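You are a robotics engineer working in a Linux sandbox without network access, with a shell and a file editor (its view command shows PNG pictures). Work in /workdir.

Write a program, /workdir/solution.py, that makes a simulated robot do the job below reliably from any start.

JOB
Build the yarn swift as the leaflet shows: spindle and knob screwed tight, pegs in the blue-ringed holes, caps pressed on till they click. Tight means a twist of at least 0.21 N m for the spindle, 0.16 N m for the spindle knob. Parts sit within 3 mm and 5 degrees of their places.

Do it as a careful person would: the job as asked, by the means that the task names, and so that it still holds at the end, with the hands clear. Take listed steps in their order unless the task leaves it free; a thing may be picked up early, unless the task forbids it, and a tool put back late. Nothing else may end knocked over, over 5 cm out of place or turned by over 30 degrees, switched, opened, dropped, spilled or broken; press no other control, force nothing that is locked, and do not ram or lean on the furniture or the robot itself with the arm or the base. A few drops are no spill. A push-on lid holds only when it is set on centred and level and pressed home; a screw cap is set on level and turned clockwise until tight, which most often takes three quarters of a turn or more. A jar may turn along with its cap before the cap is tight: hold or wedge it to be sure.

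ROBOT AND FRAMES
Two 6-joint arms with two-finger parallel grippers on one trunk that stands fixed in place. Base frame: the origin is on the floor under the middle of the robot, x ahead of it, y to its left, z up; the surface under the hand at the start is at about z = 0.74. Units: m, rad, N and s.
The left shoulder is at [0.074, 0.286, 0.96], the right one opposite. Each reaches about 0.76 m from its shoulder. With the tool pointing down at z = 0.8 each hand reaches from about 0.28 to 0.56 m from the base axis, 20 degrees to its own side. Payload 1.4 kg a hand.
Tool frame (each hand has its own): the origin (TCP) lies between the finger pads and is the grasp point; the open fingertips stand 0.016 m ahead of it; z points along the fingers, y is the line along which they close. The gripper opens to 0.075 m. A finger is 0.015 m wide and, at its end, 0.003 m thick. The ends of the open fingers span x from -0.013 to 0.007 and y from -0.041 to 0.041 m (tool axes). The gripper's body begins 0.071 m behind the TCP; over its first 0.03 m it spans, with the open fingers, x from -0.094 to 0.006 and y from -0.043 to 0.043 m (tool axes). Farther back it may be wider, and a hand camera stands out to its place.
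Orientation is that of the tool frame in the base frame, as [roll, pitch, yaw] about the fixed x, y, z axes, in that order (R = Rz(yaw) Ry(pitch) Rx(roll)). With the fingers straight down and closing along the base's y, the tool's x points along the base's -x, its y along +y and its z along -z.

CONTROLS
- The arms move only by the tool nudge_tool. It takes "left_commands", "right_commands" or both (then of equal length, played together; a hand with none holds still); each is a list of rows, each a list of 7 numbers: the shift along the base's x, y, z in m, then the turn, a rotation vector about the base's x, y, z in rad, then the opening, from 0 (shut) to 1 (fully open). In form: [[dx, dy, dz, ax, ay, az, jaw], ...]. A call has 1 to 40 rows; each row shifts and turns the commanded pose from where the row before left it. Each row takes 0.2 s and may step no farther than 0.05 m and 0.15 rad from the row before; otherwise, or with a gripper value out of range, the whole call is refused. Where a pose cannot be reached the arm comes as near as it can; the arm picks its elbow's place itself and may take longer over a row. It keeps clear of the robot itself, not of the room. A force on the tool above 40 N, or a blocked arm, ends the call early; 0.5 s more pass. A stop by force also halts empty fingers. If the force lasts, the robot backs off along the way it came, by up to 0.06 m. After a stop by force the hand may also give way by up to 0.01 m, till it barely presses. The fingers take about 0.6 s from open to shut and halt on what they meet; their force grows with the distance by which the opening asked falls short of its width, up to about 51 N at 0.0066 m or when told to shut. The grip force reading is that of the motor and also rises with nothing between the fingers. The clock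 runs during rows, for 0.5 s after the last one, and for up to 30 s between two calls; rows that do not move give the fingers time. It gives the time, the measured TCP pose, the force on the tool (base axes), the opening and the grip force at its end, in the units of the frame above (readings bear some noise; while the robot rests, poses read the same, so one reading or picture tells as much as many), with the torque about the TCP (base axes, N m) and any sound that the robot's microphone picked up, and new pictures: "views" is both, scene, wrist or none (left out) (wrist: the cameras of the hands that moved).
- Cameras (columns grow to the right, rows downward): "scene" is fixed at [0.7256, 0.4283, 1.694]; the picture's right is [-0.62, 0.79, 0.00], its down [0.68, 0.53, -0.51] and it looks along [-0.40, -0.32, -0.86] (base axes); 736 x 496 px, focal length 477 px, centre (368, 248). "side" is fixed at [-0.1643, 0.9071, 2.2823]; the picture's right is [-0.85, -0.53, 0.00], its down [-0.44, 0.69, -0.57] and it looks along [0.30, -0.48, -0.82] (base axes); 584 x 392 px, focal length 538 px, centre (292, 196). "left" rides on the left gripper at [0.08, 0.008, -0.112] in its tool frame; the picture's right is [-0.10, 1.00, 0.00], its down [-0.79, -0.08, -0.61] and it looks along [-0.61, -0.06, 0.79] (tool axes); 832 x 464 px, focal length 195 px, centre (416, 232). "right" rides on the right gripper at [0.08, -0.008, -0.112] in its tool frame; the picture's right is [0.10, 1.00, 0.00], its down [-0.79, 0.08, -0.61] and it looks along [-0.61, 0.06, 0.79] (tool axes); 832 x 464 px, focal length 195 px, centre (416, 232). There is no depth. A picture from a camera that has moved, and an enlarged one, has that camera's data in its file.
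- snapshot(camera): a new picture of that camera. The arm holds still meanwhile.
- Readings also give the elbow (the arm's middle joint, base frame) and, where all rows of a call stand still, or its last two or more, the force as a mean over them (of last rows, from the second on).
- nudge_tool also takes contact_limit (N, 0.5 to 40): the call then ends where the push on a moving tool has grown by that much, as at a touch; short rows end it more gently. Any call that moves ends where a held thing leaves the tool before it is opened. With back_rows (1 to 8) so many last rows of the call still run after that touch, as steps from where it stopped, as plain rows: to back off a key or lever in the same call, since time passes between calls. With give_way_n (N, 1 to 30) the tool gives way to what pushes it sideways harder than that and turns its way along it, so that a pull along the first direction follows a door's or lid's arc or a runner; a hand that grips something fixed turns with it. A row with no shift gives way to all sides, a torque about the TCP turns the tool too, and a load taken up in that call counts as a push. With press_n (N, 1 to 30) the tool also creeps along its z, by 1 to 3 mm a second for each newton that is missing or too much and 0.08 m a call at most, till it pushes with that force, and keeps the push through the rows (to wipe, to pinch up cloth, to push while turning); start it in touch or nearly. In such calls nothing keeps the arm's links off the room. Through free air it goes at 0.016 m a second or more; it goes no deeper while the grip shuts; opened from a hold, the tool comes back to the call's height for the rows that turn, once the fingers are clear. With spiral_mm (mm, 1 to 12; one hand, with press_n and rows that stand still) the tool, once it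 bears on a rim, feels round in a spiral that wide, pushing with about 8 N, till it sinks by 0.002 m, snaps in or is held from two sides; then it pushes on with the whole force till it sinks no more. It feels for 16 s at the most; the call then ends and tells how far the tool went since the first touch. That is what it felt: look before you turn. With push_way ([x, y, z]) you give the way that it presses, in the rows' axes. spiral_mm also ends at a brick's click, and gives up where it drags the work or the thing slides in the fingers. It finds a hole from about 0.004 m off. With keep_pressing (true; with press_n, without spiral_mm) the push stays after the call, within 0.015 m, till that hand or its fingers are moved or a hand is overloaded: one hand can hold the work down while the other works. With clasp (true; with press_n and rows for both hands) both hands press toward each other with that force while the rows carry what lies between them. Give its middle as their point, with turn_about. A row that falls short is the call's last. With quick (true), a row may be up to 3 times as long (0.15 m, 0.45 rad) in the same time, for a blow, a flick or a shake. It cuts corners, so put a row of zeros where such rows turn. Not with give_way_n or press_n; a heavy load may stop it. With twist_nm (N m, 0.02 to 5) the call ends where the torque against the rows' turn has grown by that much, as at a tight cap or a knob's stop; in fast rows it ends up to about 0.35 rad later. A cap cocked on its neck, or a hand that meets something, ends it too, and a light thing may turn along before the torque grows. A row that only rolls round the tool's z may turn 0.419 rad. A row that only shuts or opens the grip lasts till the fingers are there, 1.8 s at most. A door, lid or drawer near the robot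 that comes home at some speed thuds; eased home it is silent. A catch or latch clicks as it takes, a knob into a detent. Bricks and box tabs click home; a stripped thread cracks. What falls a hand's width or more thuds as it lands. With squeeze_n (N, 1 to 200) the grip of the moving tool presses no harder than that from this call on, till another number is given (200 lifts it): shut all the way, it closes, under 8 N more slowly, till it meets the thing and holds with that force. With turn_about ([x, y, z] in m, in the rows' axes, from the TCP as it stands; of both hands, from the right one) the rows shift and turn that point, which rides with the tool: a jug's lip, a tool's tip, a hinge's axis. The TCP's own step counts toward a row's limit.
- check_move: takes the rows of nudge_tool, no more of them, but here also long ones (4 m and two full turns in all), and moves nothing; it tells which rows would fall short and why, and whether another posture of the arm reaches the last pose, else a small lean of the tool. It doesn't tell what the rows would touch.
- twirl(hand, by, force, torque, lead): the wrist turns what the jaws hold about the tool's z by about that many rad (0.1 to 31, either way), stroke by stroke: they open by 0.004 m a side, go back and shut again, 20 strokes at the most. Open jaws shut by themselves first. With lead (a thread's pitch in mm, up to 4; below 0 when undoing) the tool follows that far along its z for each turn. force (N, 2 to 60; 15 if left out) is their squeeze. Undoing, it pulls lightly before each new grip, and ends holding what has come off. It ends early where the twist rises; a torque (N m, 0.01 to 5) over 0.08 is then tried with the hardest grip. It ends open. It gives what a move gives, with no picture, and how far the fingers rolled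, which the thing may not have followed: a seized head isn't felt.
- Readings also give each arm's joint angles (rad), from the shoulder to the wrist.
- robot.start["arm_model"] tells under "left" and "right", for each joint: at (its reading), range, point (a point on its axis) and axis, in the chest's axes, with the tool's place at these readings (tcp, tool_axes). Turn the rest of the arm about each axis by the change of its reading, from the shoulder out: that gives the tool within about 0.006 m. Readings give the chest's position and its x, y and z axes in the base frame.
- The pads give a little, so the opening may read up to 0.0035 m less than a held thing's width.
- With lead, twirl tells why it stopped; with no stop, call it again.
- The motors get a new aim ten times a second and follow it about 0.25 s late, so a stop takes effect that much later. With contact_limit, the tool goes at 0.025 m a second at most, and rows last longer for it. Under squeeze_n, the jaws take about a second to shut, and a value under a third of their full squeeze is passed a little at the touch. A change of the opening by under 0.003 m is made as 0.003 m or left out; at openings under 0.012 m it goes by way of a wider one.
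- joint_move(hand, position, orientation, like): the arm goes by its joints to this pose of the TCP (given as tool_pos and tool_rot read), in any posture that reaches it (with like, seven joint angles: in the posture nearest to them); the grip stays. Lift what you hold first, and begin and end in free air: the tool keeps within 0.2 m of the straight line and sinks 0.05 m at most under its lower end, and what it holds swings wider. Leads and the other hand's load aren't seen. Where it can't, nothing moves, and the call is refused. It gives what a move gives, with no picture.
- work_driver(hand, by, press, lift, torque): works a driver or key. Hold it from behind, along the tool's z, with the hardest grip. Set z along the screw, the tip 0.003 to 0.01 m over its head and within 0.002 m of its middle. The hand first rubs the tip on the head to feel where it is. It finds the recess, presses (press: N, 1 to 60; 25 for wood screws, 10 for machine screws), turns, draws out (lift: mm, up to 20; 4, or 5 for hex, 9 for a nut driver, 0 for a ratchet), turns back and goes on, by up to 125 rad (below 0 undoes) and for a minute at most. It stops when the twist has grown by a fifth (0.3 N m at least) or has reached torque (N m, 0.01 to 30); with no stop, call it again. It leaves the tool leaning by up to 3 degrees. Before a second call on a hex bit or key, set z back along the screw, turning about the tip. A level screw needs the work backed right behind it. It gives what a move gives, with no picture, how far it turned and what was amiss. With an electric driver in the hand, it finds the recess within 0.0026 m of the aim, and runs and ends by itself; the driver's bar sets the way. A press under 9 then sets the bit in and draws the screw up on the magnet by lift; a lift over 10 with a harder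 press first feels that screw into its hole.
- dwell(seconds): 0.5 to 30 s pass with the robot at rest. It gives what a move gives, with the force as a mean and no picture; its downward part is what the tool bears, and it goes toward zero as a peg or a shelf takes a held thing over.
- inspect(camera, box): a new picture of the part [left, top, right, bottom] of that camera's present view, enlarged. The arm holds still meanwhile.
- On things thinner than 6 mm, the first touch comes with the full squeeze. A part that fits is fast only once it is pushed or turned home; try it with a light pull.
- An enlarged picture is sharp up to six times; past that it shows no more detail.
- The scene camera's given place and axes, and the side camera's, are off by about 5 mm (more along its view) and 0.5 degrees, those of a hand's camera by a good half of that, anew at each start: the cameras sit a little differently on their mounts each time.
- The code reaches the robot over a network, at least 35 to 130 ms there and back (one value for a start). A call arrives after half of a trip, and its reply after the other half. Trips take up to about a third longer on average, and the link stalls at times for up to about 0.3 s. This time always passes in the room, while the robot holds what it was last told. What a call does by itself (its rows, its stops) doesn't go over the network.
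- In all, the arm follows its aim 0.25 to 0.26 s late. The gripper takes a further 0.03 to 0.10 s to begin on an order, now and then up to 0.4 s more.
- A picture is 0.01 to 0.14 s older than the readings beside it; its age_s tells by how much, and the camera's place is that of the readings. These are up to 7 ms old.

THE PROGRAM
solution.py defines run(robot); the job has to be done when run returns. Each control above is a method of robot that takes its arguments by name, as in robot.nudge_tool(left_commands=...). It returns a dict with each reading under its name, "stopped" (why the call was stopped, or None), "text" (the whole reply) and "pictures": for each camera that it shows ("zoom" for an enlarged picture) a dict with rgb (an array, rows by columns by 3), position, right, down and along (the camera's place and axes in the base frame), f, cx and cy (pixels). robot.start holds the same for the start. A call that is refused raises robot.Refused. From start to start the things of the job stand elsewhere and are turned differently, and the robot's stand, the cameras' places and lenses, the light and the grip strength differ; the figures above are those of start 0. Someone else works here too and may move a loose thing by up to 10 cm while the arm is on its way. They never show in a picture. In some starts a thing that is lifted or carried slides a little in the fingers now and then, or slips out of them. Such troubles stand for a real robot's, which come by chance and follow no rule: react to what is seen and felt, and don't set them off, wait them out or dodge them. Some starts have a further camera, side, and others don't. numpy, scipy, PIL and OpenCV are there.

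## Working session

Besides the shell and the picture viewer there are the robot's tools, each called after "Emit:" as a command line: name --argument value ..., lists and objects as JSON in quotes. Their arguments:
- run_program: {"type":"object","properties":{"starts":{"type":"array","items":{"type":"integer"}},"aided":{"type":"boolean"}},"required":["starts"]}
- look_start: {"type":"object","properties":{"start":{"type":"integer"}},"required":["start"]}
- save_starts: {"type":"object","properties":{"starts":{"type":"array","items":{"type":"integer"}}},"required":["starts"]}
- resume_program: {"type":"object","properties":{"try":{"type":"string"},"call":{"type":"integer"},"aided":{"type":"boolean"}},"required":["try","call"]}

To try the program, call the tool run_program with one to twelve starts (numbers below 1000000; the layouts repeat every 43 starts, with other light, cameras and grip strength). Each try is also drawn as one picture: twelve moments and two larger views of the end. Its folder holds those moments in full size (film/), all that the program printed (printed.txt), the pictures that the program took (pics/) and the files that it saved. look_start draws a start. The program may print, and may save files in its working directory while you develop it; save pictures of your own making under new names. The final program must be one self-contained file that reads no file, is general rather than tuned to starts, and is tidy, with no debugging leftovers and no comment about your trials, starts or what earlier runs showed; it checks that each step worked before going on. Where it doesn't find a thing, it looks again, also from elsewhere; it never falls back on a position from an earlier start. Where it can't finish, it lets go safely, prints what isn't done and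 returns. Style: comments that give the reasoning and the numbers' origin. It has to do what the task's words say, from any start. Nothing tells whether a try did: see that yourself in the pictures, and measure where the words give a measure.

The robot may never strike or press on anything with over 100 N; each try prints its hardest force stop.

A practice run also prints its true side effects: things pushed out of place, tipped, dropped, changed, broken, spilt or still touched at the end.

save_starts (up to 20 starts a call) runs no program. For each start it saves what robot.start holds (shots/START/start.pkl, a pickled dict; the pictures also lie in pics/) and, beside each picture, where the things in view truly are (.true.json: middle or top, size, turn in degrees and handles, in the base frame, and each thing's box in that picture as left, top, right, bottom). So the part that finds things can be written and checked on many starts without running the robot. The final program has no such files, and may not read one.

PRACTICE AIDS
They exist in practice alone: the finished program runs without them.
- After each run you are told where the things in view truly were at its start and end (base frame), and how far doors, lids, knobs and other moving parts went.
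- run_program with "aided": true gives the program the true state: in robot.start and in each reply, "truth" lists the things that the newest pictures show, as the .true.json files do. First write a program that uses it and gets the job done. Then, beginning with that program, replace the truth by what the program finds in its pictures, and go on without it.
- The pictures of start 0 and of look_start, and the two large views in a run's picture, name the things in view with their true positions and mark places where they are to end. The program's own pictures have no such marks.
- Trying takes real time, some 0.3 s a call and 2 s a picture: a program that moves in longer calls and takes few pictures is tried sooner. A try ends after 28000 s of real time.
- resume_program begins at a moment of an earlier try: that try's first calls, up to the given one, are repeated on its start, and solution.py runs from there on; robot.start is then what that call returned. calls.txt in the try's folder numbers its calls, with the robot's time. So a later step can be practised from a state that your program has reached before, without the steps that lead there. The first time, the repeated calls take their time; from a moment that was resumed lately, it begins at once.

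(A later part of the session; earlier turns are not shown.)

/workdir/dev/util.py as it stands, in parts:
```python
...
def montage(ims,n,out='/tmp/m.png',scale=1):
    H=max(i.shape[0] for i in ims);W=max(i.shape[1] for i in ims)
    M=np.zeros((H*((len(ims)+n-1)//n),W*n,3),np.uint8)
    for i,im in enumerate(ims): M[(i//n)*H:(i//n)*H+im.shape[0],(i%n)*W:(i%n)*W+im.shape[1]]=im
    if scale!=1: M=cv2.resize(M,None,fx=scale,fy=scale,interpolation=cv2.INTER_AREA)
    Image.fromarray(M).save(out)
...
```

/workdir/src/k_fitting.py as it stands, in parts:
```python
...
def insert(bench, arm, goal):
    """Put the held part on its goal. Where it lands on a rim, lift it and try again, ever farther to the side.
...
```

```bash
cd /workdir; head -62 runs/031_start6/printed.txt | cut -c1-230
```

```text
== step7_0 call 547 t 907 cpu 0
plan peg 4.7 stops 0 [('r', 50, 45, 0.8), ('r', 50, 45, 0.9)]
AMISS (1.4 0.4 8.3 | -0.0 -0.8 0.0)
examine peg 0.95 (0.0 0.8 -0.2 | 0.1 0.0 -0.1) tilt 0
[1] examine peg 0.93 (0.6 -0.5 -0.2 | 0.1 0.0 -0.1) tilt 0
[2] at grip (-0.1 0.4 0.1 | 0.0 0.1 -0.0) width 14.3
[3] peg 0.97/71 in hand (0.2 0.7 0.9 | -1.8 -0.1 -0.0) plan peg 0.8 stops 0 [('r', 0, 44, 0.8)]
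== hover560 call 560 t 926 cpu 2
peg 0.96/48 <l 0.82 (-0.6 -1.7 0.7)> [4] in hand (-0.0 0.1 -2.2 | 1.6 0.1 -0.1) miss (-0.8 -4.2 12.2 | -1.2 1.2 -0.0)
peg 0.94/36 <l 0.58 (-0.6 -1.1 -1.4)> [5] in hand (0.0 -2.0 -0.4 | 0.6 -0.0 -0.3) miss (-0.4 0.3 -0.6 | -0.5 -0.0 0.0)
15:(-1.5 -0.3 13.1) 12:(-1.0 -1.3 12.6) 9:(-0.6 -0.8 7.8) 1:(-1.2 -1.2 -4.7) 0:(-0.7 -0.7 -3.6) peg 0.88/17 <l 0.80 (-0.8 -1.3 0.3)> [6] in hand (-0.2 0.5 0.1 | 0.7 -0.0 -0.5) LEFT [-0.85  0.1  -1.47]
 <l 0.86 [7] SEATED? peg (0.1 0.2 -0.2 | 0.2 0.1 -0.0)
== step8_0 call 582 t 942 cpu 8
plan peg 3.9 stops 0 [('r', 16, 30, 0.4), ('r', 16, 30, 0.5)]
examine peg 0.95 (0.2 -0.3 -0.6 | 0.1 -0.1 -0.0) tilt 0
[8] examine peg 0.86 (0.4 -0.0 0.1 | 0.0 0.1 -0.1) tilt 0
[9] at grip (-2.8 -0.2 -1.7 | 0.0 0.4 0.1) width 14.5
[10] peg 0.98/103 in hand (-0.1 0.9 -2.4 | -1.3 -0.1 -0.1) plan peg 0.4 stops 0 [('r', 0, 28, 0.4)]
== hover595 call 595 t 960 cpu 10
peg 0.88/114 <s 0.86 (1.0 0.7 -1.8)> [11] in hand (-0.1 -2.0 2.1 | 1.1 -0.0 -0.3) miss (2.8 2.6 9.4 | -0.8 1.1 -0.0)
peg 0.81/108 <s 0.86 (0.5 0.1 -0.5)> [12] in hand (-0.1 -0.1 -0.3 | 0.5 -0.1 -0.3) miss (0.3 0.8 0.5 | -0.1 0.4 0.0)
15:(-1.2 -0.6 13.8) 12:(-1.2 -0.8 11.1) 9:(-1.4 -0.7 9.0) 1:(-4.0 -3.6 -5.7) 0:(-3.3 -2.8 -5.4) peg 0.70/104 <s 0.85 (2.9 1.0 -0.5)> [13] in hand (-0.3 -0.2 -0.3 | 0.3 -0.1 -0.5) LEFT [ 0.54 -0.62 -0.82]
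[14] peg 0.08/36  <s 0.80 [15] SEATED? peg (0.2 0.3 -0.9 | -0.5 0.0 -0.0)
== step9_0 call 618 t 977 cpu 17
plan peg 3.7 stops 0 [('r', 17, 15, 0.3), ('r', 17, 15, 0.4)]
examine peg 0.95 (0.0 -0.3 -0.4 | 0.2 -0.2 -0.1) tilt 0
[16] examine peg 0.92 (0.2 0.2 -0.1 | -0.0 0.1 -0.2) tilt 0
[17] at grip (0.1 0.6 -0.6 | -0.0 -0.1 -0.1) width 14.5
[18] peg 0.93/122 in hand (-0.1 0.4 -0.6 | -1.8 -0.1 -0.0) plan peg 0.4 stops 0 [('r', 0, 14, 0.4)]
== hover631 call 631 t 995 cpu 18
[19] peg 0.91/110 peg 0.00/34 peg 0.91/110 <l 0.76 (0.2 0.2 -1.1)> [20] in hand (-0.1 -0.7 0.5 | 1.6 0.1 -0.1) miss (-3.8 1.0 10.3 | -0.8 0.7 0.0)
peg 0.84/111 <l 0.82 (0.4 0.2 -1.0)> [21] in hand (-0.1 -0.1 0.3 | 0.1 0.0 -0.2) miss (1.8 -0.5 0.9 | 0.3 -0.1 0.0)
15:(-0.6 -0.4 15.2) 12:(-0.9 -0.5 10.8) 9:(-0.5 -1.2 7.9) 1:(-1.6 -2.5 -3.3) 0:(-1.3 -2.6 -4.5) peg 0.83/112 <l 0.83 (-0.3 -0.9 1.2)> [22] in hand (-0.2 1.1 -0.4 | -0.4 -0.0 -0.2) LEFT [ 0.15 -0.07  0.72]
[23] peg 0.54/24 [24] peg 0.54/24 <l 0.65 [25] SEATED? peg (0.2 -0.1 -0.5 | 0.3 0.1 0.0)
== step10_0 call 655 t 1013 cpu 27
plan peg 3.6 stops 0 [('r', 53, 15, 0.3), ('r', 53, 15, 0.3)]
examine peg 0.93 (0.1 0.9 -0.3 | 0.2 -0.1 -0.0) tilt 0
[26] examine peg 0.93 (0.4 0.0 0.0 | -0.0 0.1 0.0) tilt 0
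[27] at grip (-0.0 -0.4 0.3 | 0.0 0.2 0.2) width 14.3
[28] peg 0.92/95 in hand (0.0 0.9 -1.6 | -2.8 -0.1 0.1) plan peg 0.3 stops 0 [('r', 0, 12, 0.3)]
== hover667 call 667 t 1029 cpu 28
[29] peg 0.62/26 pale arm 0.69/243 dark arm 0.51/218 peg 0.52/27 peg 0.58/48 [30] peg 0.65/68 pale arm 0.63/281 dark arm 0.50/223 peg 0.52/27 peg 0.59/49 <l 0.75 (-0.9 -0.9 -1.3)> [31] in hand (-2.7 11.0 34.5 | -25.7 -1.8 -1.4) mi
== step10_1 call 670 t 1029 cpu 33
[32] peg 0.77/117 in hand (0.7 -2.6 -1.0 | 2.9 0.6 0.3) plan peg 0.6 stops 0 [('r', 0, 11, 0.6)]
== hover674 call 674 t 1040 cpu 34
[33] peg 0.74/68 dark arm 0.67/228 peg 0.00/32 peg 0.71/68 dark arm 0.68/229 <l 0.77 (4.4 -6.2 -1.1)> [34] in hand (2.2 -13.3 -6.8 | 9.4 1.2 0.9) miss (9.7 -12.4 11.1 | -8.0 -4.8 -0.0)
peg 0.87/85 dark arm 0.63/221 peg 0.60/15 <l 0.79 (0.8 -1.6 0.4)> [35] in hand (1.6 -6.6 -5.2 | 4.9 1.1 0.9) miss (5.1 -8.6 1.2 | -4.3 -2.2 -0.0)
peg 0.90/83 dark arm 0.64/227 <l 0.77 (1.4 -2.2 -0.0)> [36] in hand (0.8 -2.8 -3.6 | 3.2 0.8 0.7) miss (3.9 -4.4 0.8 | -2.7 -2.1 -0.0)
peg 0.90/83 dark arm 0.62/228 <l 0.79 (-0.7 1.2 -1.2)> [37] in hand (0.1 -0.7 0.4 | 1.2 0.3 0.3) miss (-0.3 -1.2 0.1 | -0.8 -0.9 -0.0)
15:(-0.6 0.0 13.3) 12:(0.4 0.5 11.5) 9:(0.1 0.3 6.4) 1:(-1.6 -1.0 -3.2) 0:(-2.4 -1.5 -2.7) peg 0.91/57 dark arm 0.62/233 <l 0.78 (1.2 -1.6 -2.1)> [38] in hand (0.6 -5.1 -1.4 | 5.5 0.5 0.5) LEFT [-4.16 -3.6  -5.46]
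peg 0.90/61 dark arm 0.61/225 <l 0.78 (-1.3 2.2 -1.2)> [39] in hand (-0.5 0.6 1.6 | -0.9 -0.2 -0.2) miss (1.0 -4.3 -0.5 | -3.7 -2.6 0.0)
[40] peg 0.80/61 dark arm 0.54/224 peg 0.67/15 [41] peg 0.82/62 dark arm 0.54/224 peg 0.67/15 <l 0.70 (-0.7 1.3 -1.2)> [42] in hand (-0.4 -1.0 0.8 | 0.1 -0.3 -0.2) miss (0.9 -0.8 -1.2 | 0.1 -0.1 0.0)
15:(-0.2 0.2 13.7) 12:(-0.7 0.1 11.7) 9:(0.4 0.8 8.3) 1:(-1.3 -0.5 -1.7) 0:(-1.3 -0.6 -1.6) peg 0.91/47 dark arm 0.57/233 <l 0.71 (-1.7 2.4 -0.3)> [43] in hand (0.0 -1.5 -1.8 | 2.3 0.1 0.1) LEFT [-2.44 -1.79 -1.79]
[44] dark arm 0.55/211 peg 0.61/18 [45] dark arm 0.55/211 peg 0.61/18 <l 0.77 [46] SEATED? peg (0.2 0.2 -0.2 | -0.0 0.2 -0.0)
== step11_0 call 723 t 1082 cpu 54
plan cap 8.4 stops 0 [('r', 13, 44, 4.4), ('r', 13, 49, 1.0)]
examine cap 0.93 (0.3 1.9 0.6 | 15.6 0.1 0.1) tilt 0
[47] plan cap 12.7 stops 20 [('r', 14, 45, 2.5), ('r', np.int64(14), 35, 2.0), ('r', 10, 15, 0.8), ('r', 10, 64, 1.4)]
examine cap 0.95 (0.1 0.0 -0.4 | -0.0 0.0 0.0) tilt 0
[48] examine cap 0.89 (0.6 -0.0 0.6 | 0.0 -0.0 0.0) tilt 0
[49] at grip (0.8 0.4 -0.1 | -0.1 -0.3 0.2) width 28.8
[50] cap 0.93/184 in hand (0.7 -0.3 -1.1 | -1.0 -0.1 -0.1) plan cap 7.7 stops 20 [('r', 0, 36, 2.4), ('r', 10, 15, 0.8), ('r', 10, 64, 1.4)]
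```

```bash
cd /workdir && sed -n 63,90p runs/031_start6/printed.txt | cut -c1-230; python - <<'E'
import sys; sys.path.insert(0,'/workdir/dev')
from util import *
L=lambda n:np.array(Image.open(glob.glob(f'/workdir/runs/031_start6/s{n:03d}_*.jpg')[0]))
ims=[L(29),L(31)[:,:1664],L(37)[:,832:]]
montage(ims,1,scale=0.8)
E
```

```text
[51] cap 0.93/179 in hand (0.1 -0.2 1.1 | 0.5 0.1 0.1) set down (-0.7 -0.5 -0.2 | -0.1 0.2 0.3)
plan cap 4.8 stops 20 [('r', 12, 20, 0.8), ('r', 12, 49, 1.0)]
examine cap 0.67 (-0.8 -2.2 0.2 | 3.5 -60.7 5.3) tilt 90
[52] examine cap 0.71 (-0.3 0.1 -0.0 | 0.1 0.1 0.0) tilt 90
[53] at grip (-0.8 1.5 -1.1 | 0.2 0.1 0.2) width 28.8
[54] cap 0.96/263 in hand (0.4 0.0 0.4 | 0.5 0.0 0.1) plan cap 1.0 stops 20 [('r', 0, 50, 1.0)]
== hover757 call 757 t 1130 cpu 62
[55] cap 0.91/22 pale arm 0.61/48 peg 0.50/110 [56] cap 0.86/22 pale arm 0.65/48 peg 0.54/110 <l 0.31 [57] in hand (-0.0 0.4 0.1 | -0.0 -0.0 0.0) miss (-4.9 7.8 5.4 | -5.0 -1.1 0.6)
cap 0.90/21 <l 0.38 [58] in hand (0.1 -0.0 0.2 | -0.1 -0.0 -0.0) miss (1.4 0.6 -2.9 | -1.5 1.6 -0.0)
cap 0.87/23 <l 0.38 [59] in hand (0.1 0.2 -0.2 | 0.0 0.0 0.0) miss (2.0 1.6 -1.0 | -1.6 1.4 0.0)
cap 0.82/22 <l 0.41 [60] in hand (0.1 0.0 0.0 | -0.0 -0.0 -0.0) miss (0.2 1.3 -0.2 | -0.7 0.7 -0.0)
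9:(-1.2 -2.1 5.8) 6:(-0.2 -1.0 5.5) 3:(0.8 -0.2 3.5) 2:(-0.1 -0.7 -2.5) cap 0.88/33 <s 0.76 (-1.6 -1.9 -0.0)> [61] in hand (0.4 -0.4 -2.8 | -0.6 -0.0 -0.0) LEFT [-10.42   1.71   4.36]
cap 0.83/29 <l 0.51 (-0.3 -0.8 0.3)> [62] in hand (-0.4 0.6 1.5 | 0.2 0.0 -0.0) miss (5.0 3.2 2.4 | -3.2 2.6 0.0)
cap 0.89/28 <s 0.79 (-0.4 -0.5 -0.3)> [63] in hand (0.5 -0.8 -2.4 | 3.1 0.2 0.1) miss (-0.9 -0.4 -1.6 | -2.3 1.8 0.0)
cap 0.90/29 <s 0.79 (0.4 0.6 0.0)> [64] in hand (0.3 0.1 0.6 | -0.8 -0.1 -0.1) miss (-2.5 -1.2 -0.9 | 1.4 -1.0 -0.0)
cap 0.96/28 <l 0.51 (1.7 1.7 0.8)> [65] in hand (0.0 0.4 2.0 | -1.4 -0.1 -0.0) miss (3.4 1.3 1.5 | 0.4 -0.3 -0.0)
cap 0.91/22 <s 0.79 (-1.8 -1.9 -1.1)> [66] in hand (0.4 -0.6 -2.5 | 3.3 0.2 0.1) miss (0.3 -1.7 -1.6 | -2.5 2.2 0.0)
9:(-0.7 -1.3 2.6) 6:(-1.2 -0.3 3.9) 3:(-1.5 -1.0 -0.7) 2:(-3.9 -3.7 -7.8) cap 0.90/30 <s 0.75 (0.4 0.5 0.1)> [67] in hand (0.2 0.3 0.5 | -2.0 -0.2 -0.1) LEFT [-13.55   2.98  -1.86]
cap 0.97/29 <s 0.80 (0.4 0.6 0.1)> [68] in hand (0.3 -0.0 0.2 | -1.4 -0.0 -0.0) miss (0.2 -0.4 2.0 | 2.5 -1.6 -0.0)
cap 0.89/28 <s 0.80 (0.3 0.5 -0.2)> [69] in hand (0.4 -0.2 0.0 | 0.2 0.1 -0.1) miss (0.6 -0.1 0.3 | -0.4 -0.0 -0.0)
9:(-1.5 -1.0 3.2) 6:(-1.0 -0.7 3.7) 3:(-1.1 -0.6 -0.7) 2:(-2.9 -3.2 -4.5) cap 0.91/44 <s 0.76 (-0.1 0.2 -0.3)> [70] in hand (0.5 -0.0 -0.2 | -1.8 -0.2 -0.1) LEFT [-13.01   3.11  -2.04]
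cap 0.87/30 <s 0.80 (0.0 0.1 0.0)> [71] in hand (0.2 0.4 -0.2 | 1.9 0.1 0.1) miss (-1.4 -1.6 2.9 | 0.1 -0.1 0.0)
cap 0.93/29 <s 0.79 (0.2 0.3 -0.0)> [72] in hand (0.3 -0.0 0.2 | -0.0 -0.0 -0.0) miss (0.7 0.9 0.7 | -0.8 0.6 0.0)
9:(-1.4 -0.6 7.0) 6:(-1.9 -1.4 0.9) 3:(-1.8 -1.7 0.3) 2:(-3.3 -3.7 -6.5) cap 0.93/43 <s 0.74 (0.4 0.7 -0.1)> [73] in hand (0.4 -0.1 0.3 | -0.8 -0.1 -0.1) LEFT [-13.     2.64  -1.74]
cap 0.90/29 <s 0.80 (-0.1 -0.1 -0.0)> [74] in hand (0.3 0.1 -0.3 | 0.2 0.0 0.0) miss (0.7 -1.9 -3.0 | 1.1 -0.7 -0.0)
9:(-0.9 -0.3 5.6) 6:(-0.6 -0.5 5.1) 3:(-0.0 -0.1 3.1) 2:(-1.3 -0.3 -2.4) cap 0.89/44 <s 0.76 (0.2 0.3 0.0)> [75] in hand (0.3 0.1 0.0 | -0.3 -0.0 -0.1) LEFT [-11.25   3.56   4.51]
cap 0.87/30 <s 0.79 (0.1 0.3 0.2)> [76] in hand (0.2 0.2 -0.2 | 1.7 0.2 0.1) miss (0.0 -2.6 2.9 | -1.4 1.0 0.0)
cap 0.93/28 <l 0.63 (2.0 2.1 0.8)> [77] in hand (-0.0 0.1 2.9 | -0.9 -0.1 -0.1) miss (1.1 -2.0 3.2 | 1.0 -1.3 -0.0)
```

View /tmp/m.png

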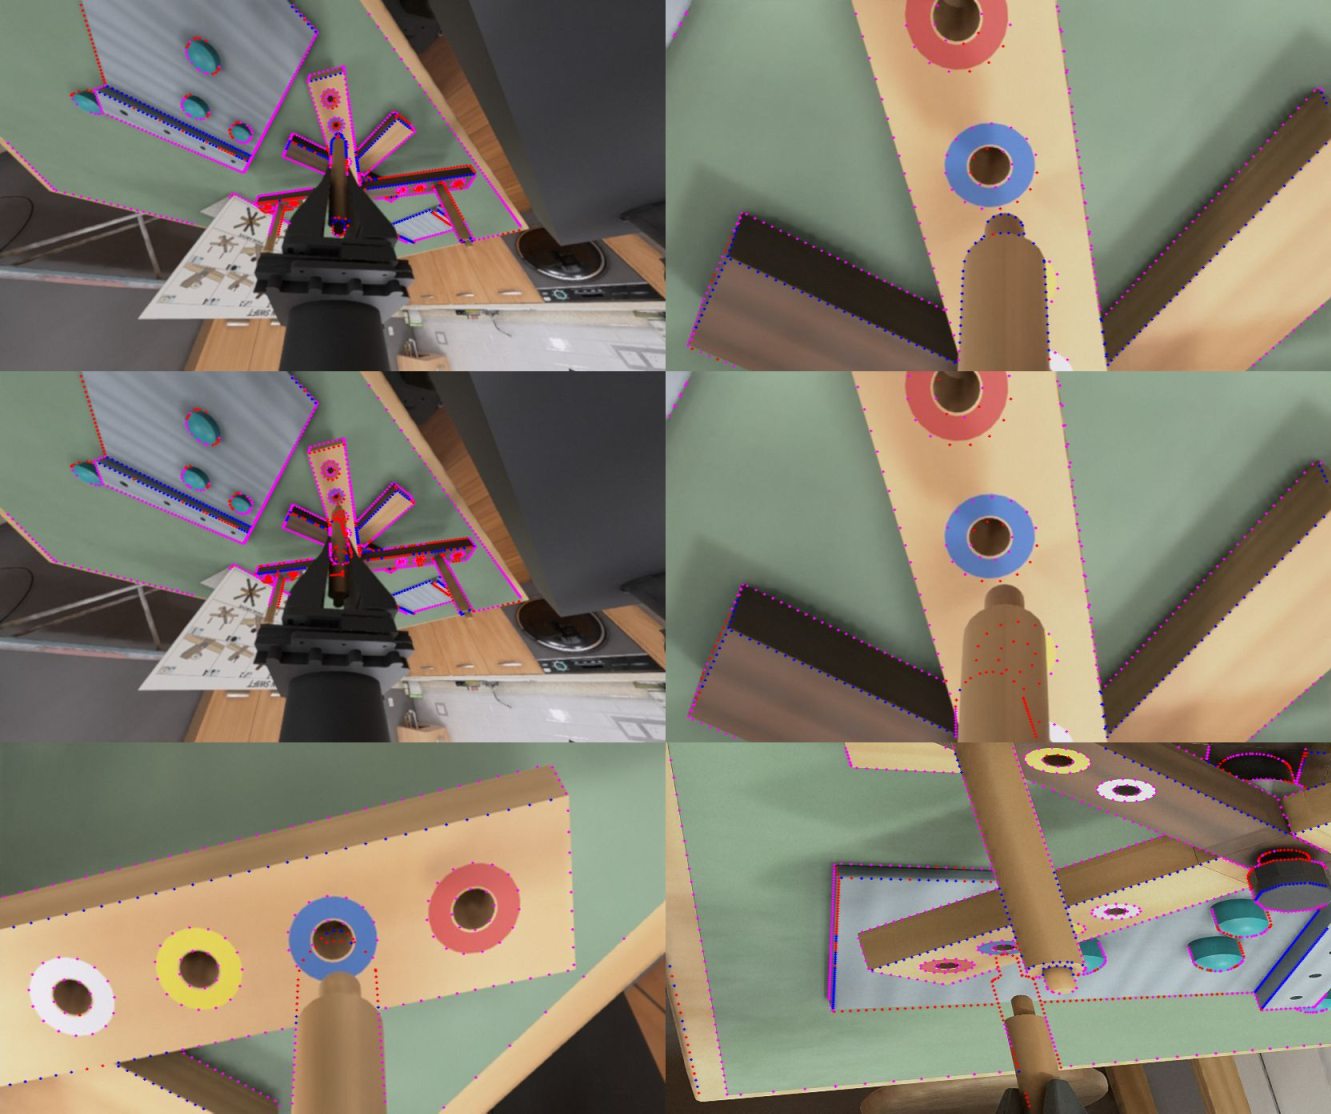

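```bash
cd /workdir; wc -l src/*.py; cat src/k_fitting.py
```

```text
   102 src/a_geometry.py
   158 src/b_shapes.py
   280 src/c_vision.py
    46 src/d_kinematics.py
   182 src/e_arm.py
   219 src/f_search.py
   190 src/g_bench.py
   100 src/h_survey.py
   253 src/i_plan.py
   171 src/j_hands.py
   307 src/k_fitting.py
   141 src/l_job.py
    12 src/z_run.py
  2161 total


# ---------------------------------------------------------------- fitting parts together

# Both threads are M8.
PITCH = 1.25 * MM


def assembly(bench, body):
    """The pale foot under this body, and all that has play on it.

    Each is put back on its seat, so that errors don't add up from look to look.
    """
    while body.parent:
        body = body.parent
    body.put(flat([*body.p[:2], TABLE_TOP], yaw_of(body.T)))
    parts = [thing for thing in bench.things if thing.rides_on(body) and thing is not body and thing.play is not None]
    for part in parts:
        if part.goal:
            part.local = pose(part.goal.local[:3, 3], part.local[:3, :3])
    return [body, *parts]


def seat_of(body, goal):
    return nearest_spin(body.shape, goal.T, body.T)


def height_over(body, goal):
    return (inv(goal.T) @ body.T)[2, 3]


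def is_on(body, goal, height):
    """Whether a part sits over its goal within the 3 mm and 5 degrees allowed, and no higher than this."""
    miss = step_between(seat_of(body, goal), body.T)
    return norm(miss[:2]) < 3 * MM and miss[2] < height and norm(miss[3:5]) < 5 * DEG


def look_at_swift(bench, arm, body, least=0.35):
    """Measure the swift, with this part of it enlarged. The base must still be there, and the part match at least so well."""
    swift = assembly(bench, body)
    shares = bench.look(arm, swift, body.middle[None])
    if shares[swift[0]] < 0.35:
        raise Lost(swift[0])
    if shares[body] < least:
        raise Lost(body)


def look_at_joint(bench, arm, goal):
    """Measure the held part against its goal. False if one of them matched too badly to go by."""
    swift = assembly(bench, goal.target)
    shares = look_in_hand(bench, arm, swift, np.array([goal.T[:3, 3], arm.held.p]))
    if shares[swift[0]] < 0.35:
        raise Lost(swift[0])
    if goal.target.shape is PEG and shares[goal.target] < 0.35:
        raise Lost(goal.target)
    return min(shares[body] for body in shares if body is arm.held or goal.target.rides_on(body)) > 0.35


def line_up(bench, arm, goal, height, aside):
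    """Bring the held part to this height over its goal, by looking and correcting. False if it needs a new plan."""
    body = arm.held
    for _ in range(5):
        if not look_at_joint(bench, arm, goal):
            return False
        wanted = shifted(seat_of(body, goal), Z * height + aside)
        miss = step_between(body.T, wanted)
        print(f"miss {off(body.T, wanted)}")  #dbg
        if norm(miss[:2]) > 0.025 or norm(miss[3:]) > 12 * DEG:
            return False
        if norm(miss[:2]) < 0.7 * MM and abs(miss[2]) < 2 * MM and norm(miss[3:]) < 0.8 * DEG:
            break
        # Sideways first, as long as the part is well above.
        if norm(miss[:2]) > 3 * MM and miss[2] < -5 * MM:
            arm.line(shifted(wanted, -Z * (miss[2] + 5 * MM)) @ arm.grasp, 0.3)
        arm.line(wanted @ arm.grasp, 0.3)
        if norm(miss[:2]) < 2 * MM and abs(miss[2]) < 3 * MM and norm(miss[3:]) < 2 * DEG:
            if norm((body.p - wanted[:3, 3])[:2]) > 0.7 * MM:
                arm.line(wanted @ arm.grasp, 0.3)
            break
    return True


def lower(arm, goal, aside):
    """Let the held part down in steps, short ones where it enters, so that it bears with 5 N at most if it catches."""
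    body = arm.held
    seat = shifted(seat_of(body, goal), aside)
    height = goal.entry + 0.004
    while height > goal.catch and body.p[2] - seat[2, 3] < height + 0.005:
        height = max(goal.catch, height - (0.003 if height > goal.entry - 0.003 else 0.008))
        arm.line(shifted(seat, Z * height) @ arm.grasp, 0.15, press=2 if height < goal.entry - 0.005 else 0.5)
        print(f"{height / MM:.0f}:{off(body.T, seat).split(' |')[0]})", end=" ")  #dbg


def insert(bench, arm, goal):
    """Put the held part on its goal. Where it lands on a rim, lift it and try again, ever farther to the side.

    The cross gives way by a centimetre under a part that has missed, so only a look tells whether it is in.
    """
    mark(bench, f"hover{bench.robot.n}")  #dbg
    for attempt in range(12):
        aside = rot(Z * 2.4 * attempt)[0] * 0.6 * MM * np.sqrt(max(0, attempt - 2))
        if not line_up(bench, arm, goal, goal.entry + 0.004, aside):
            return False
        hover = arm.hand.T
        lower(arm, goal, aside)
        for press in (4, 7, None):
            if not look_at_joint(bench, arm, goal):
                break
            miss = (inv(goal.T) @ arm.held.T)[:3, 3] - Z * goal.catch
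            print(f"LEFT {miss / MM}")  #dbg
            if norm(miss[:2]) > 4 * MM or miss[2] > goal.entry - goal.catch - 2.5 * MM:
                break
            if miss[2] < min(2.5 * MM, 0.4 * (goal.entry - goal.catch)):
                return True
            # A part that sticks half way has rocked the cross or is askew; it is pushed on along the hole as that now stands.
            if press:
                arm.line(shifted(seat_of(arm.held, goal), Z * goal.catch) @ arm.grasp, 0.15, press)
        arm.line(shifted(hover, Z * 0.003), 0.3)
    arm.mishaps.append(arm.q)
    return False


def set_level(body):
    body.local = pose(body.goal.local[:3, 3], swing(body.local[:3, 2], Z) @ body.local[:3, :3])


def ease(arm, goal):
    """Take the load off before letting go. With a part of the cross in hand, lead that level and toward its place.

    Let go while it is rocked, the cross would kick against the fingers and spin.
    """
    body = goal.target
    while body.parent:
        set_level(body)
        if body.shape is PALE_ARM:
            amiss = step_between(body.T, seat_of(body, body.goal))[5]
            body.local = body.local @ pose(R=rot(Z * np.clip(amiss, -10 * DEG, 10 * DEG)))
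        body = body.parent
    arm.line(shifted(seat_of(arm.held, goal), Z * goal.catch * bool(goal.twist)) @ arm.grasp, 0.15, press=0)


def build_in(body, goal):
    body.goal, body.play = goal, goal.play
    set_level(body)


def fit_part(bench, body, goal):
    """Fit a part that drops into its place, and look whether it stays there."""
    if not is_on(body, goal, 3 * MM) or any(arm.held is body for arm in bench.arms):
        arm = fetch(bench, body, goal)
        if not insert(bench, arm, goal):
            return
        ease(arm, goal)
        let_go(arm, goal.target)
        body.put(seat_of(body, goal))
        body.play = spread(0.4, 1.5, 1, 1.5)
        look_at_swift(bench, arm, body)
        print(f"SEATED? {body.name} {off(body.T, seat_of(body, goal))}")  #dbg
    # A peg's height shows badly, and the press on its cap will send it home.
    if is_on(body, goal, (6 if body.shape is PEG else 3) * MM):
        body.attach(goal.target)
        build_in(body, goal)


def press_on(bench, cap, goal):
    """Press a cap down, ever harder, till it is heard to snap. The cross first rocks down by 9 mm."""
    arm = fetch(bench, cap, goal)
    arm.sounds, level = "", goal.T[2, 3]
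    if not insert(bench, arm, goal):
        return
    seat = pose([*cap.p[:2], level - 0.009], cap.T[:3, :3])
    for press in (8, 12, 15, 18, 21, 24):
        if "snap" not in arm.sounds and cap.p[2] > seat[2, 3] - 0.013:
            arm.line(seat @ arm.grasp, 0.15, press=press)
            print(f"press {press} {off(cap.T, seat)}", end=" ")  #dbg
    ease(arm, goal)
    if "snap" in arm.sounds:
        let_go(arm, goal.target)
        build_in(cap, goal)
        cap.play = spread(0.3, 1, 0.5, 1)
        look_at_swift(bench, arm, cap)
        print(f"SEATED? cap {off(cap.T, seat_of(cap, goal))}")  #dbg
        build_in(cap, goal)


def twist_of(arm):
    """The twist on a screw: the lesser of what the roll joint's spring tells, less its friction, and the reading."""
    return min((arm.aim - arm.q - friction(arm.q))[5] * STIFFNESS[5], arm.reply[arm.side + "_ft_torque"][2])


def free_stroke(bench, arm, body, goal):
    """The hand's poses, 15 degrees apart, through the longest turn that it has room for on the screw's head."""
    hold = pose(Z * (12 if body.shape is SPINDLE else 17) * MM, DOWN) @ pose(-PAD)
    poses = shifted(goal.T, Z * max(0, height_over(body, goal))) @ spins(body.shape) @ hold
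    stances = Stances(arm, poses[None], 0, [width_of(body.shape, hold)], bench.obstacles(arm, [body]), 0.01, (0.006,))
    return poses[stances.stroke()]


def turn(arm, stroke, goal, far):
    """One stroke: one move if the seat is far. Near it the twist is read every 15 degrees, then every 3."""
    arm.steer([arm.joints_for(stroke[0])], press=12)
    path = [arm.joints_for(shifted(T, -Z * PITCH * i / 24)) for i, T in enumerate(stroke)]
    if far:
        arm.steer(path[1:], 0.8, press=12)
    else:
        steps, done = np.vstack([np.linspace(a, b, 5, endpoint=False) for a, b in zip(path, path[1:])]), 0
        while done + 5 < len(steps) and twist_of(arm) < goal.twist:
            done += 5 if twist_of(arm) < 0.12 else 1
            arm.steer([steps[done]], 0.8, press=12)
            print(f"{twist_of(arm) * 100:.0f}", end=" ")  #dbg
    twist = twist_of(arm)
    print(f"twist {twist:.2f}")  #dbg
    arm.steer([arm.q], press=0)
    return twist


def tighten(bench, arm, body, goal, to_go):
    """Turn a part down its thread, stroke by stroke, till it is tight. It has at least so far to go.

    The hand bears down with 12 N all the while. That gives the feet some 0.5 N m of hold on the mat: enough
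    to tighten against, and they would slip before a thread came to harm.
    """
    width, twist = 2 * body.shape.high[0], None
    for number in range(60):
        # A look is needed where the part wasn't felt or the feet may have slipped, and else at every third stroke.
        if twist is None or twist > 0.15 or number % 3 == 0:
            body.put(shifted(goal.T, Z * np.clip(height_over(body, goal), 0, goal.catch)))
            body.play = spread(0.1, 1.5, 0.1, 1)
            look_at_swift(bench, arm, body, 0.25 if twist is None else 0)
        # A twist that comes while the part is still high is a jam, not the seat.
        if twist and twist >= goal.twist and min(to_go, height_over(body, goal)) < 2 * MM:
            print(f"TIGHT h {height_over(body, goal) / MM:.1f} to go {to_go / MM:.1f}")  #dbg
            build_in(body, goal)
            return arm.rise(0.06)
        stroke = free_stroke(bench, arm, body, goal)
        if len(stroke) < 3:
            raise Trouble(f"no room to turn the {body.name}")
        now = np.argmax(stroke[:, :3, 0] @ arm.hand.T[:3, 0])
        if not number:
            arm.line(stroke[now])
        arm.steer([arm.joints_for(T) for T in stroke[now::-1]])
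        print(f"stroke {number} h {height_over(body, goal) / MM:.1f} hand {off(arm.hand.T, stroke[0]).split(' |')[0]}) yaw {yaw_of(goal.T) / DEG:.0f}", end=" ")  #dbg
        arm.jaws(0)
        twist = turn(arm, stroke, goal, to_go > 1.2 * MM) if abs(arm.width - width) < 0.005 else None
        if twist is not None and twist < goal.twist:
            advance = PITCH * (len(stroke) - 1) / 24
            to_go -= advance
            body.put(shifted(body.T, -Z * advance))
        arm.jaws(width + 0.012)
    raise Trouble(f"the {body.name} didn't become tight")


def screw_on(bench, body, goal):
    """Set a part on its thread, and tighten it with the hand that has the longer stroke there."""
    if is_on(body, goal, goal.catch + 2 * MM) and all(arm.held is not body for arm in bench.arms):
        clear_hands(bench)
        body.attach(goal.target)
        to_go = height_over(body, goal) - 2 * MM
    else:
        arm, to_go = fetch(bench, body, goal), goal.catch
        if not insert(bench, arm, goal):
            return
        ease(arm, goal)
        let_go(arm, goal.target)
    arm, stroke = max(((arm, free_stroke(bench, arm, body, goal)) for arm in bench.arms),
                      key=lambda choice: len(choice[1]) - norm(choice[0].hand.p - body.p))
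    if len(stroke) < 3:
        raise Trouble(f"no room to turn the {body.name}")
    park(bench, bench.other(arm))
    arm.opening = 2 * body.shape.high[0] + 0.012
    bench.travel(arm, arm.joints_for(backed_off(stroke[0], body.shape.high[2])))
    tighten(bench, arm, body, goal, to_go)


def square_cross(bench, cross):
    """Look at the finished swift. If the cross has spun from its place, lead it back by a cap between open fingers."""
    caps = [thing for thing in bench.things if thing.shape is CAP]
    holds = np.array([hold for hold in grips(CAP)[0] if hold[2, 2] < -0.8])
    options = []
    for arm, cap in itertools.product(bench.arms, caps):
        poses = cap.T @ spins(CAP) @ holds[:, None]
        outward = np.abs(poses[..., :3, 1] @ unit((cap.p - cross.p) * [1, 1, 0]))
        options.append((arm, cap, Stances(arm, poses, 6 * outward, [0.03] * len(holds), bench.obstacles(arm, [cap]), 0.04, (0.007,))))
    arm, cap, (cost, hand, opening) = min(((arm, cap, stances.best(hold)) for arm, cap, stances in options for hold in range(len(holds))),
                                          key=lambda option: option[2][0])
    if cost == np.inf:
        raise Trouble("no cap can be reached to turn the cross by")
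    hold = inv(cap.T) @ hand
    park(bench, bench.other(arm))
    arm.opening = opening
    bench.travel(arm, arm.joints_for(backed_off(hand, 0.04)))
    look_at_swift(bench, arm, cap.parent)
    amiss = step_between(cross.T, seat_of(cross, cross.goal))[5]
    print(f"CROSS {amiss / DEG:.1f}")  #dbg
    if 2 * DEG < abs(amiss) and norm((cap.T @ hold - hand)[:3, 3]) < 0.015:
        hand = cap.T @ hold
        arm.line(backed_off(hand, 0.02))
        arm.line(hand)
        arm.jaws(0.033)
        for share in (0.5, 1):
            spin = rot(Z * share * np.clip(amiss, -20 * DEG, 20 * DEG))
            arm.line(turned(hand, spin, cross.p), 0.08)
        cross.put(turned(cross.T, spin, cross.p))
        arm.jaws(0.033)
        arm.jaws(opening)
        arm.rise(0.04)
    return abs(amiss) <= 2 * DEG
```

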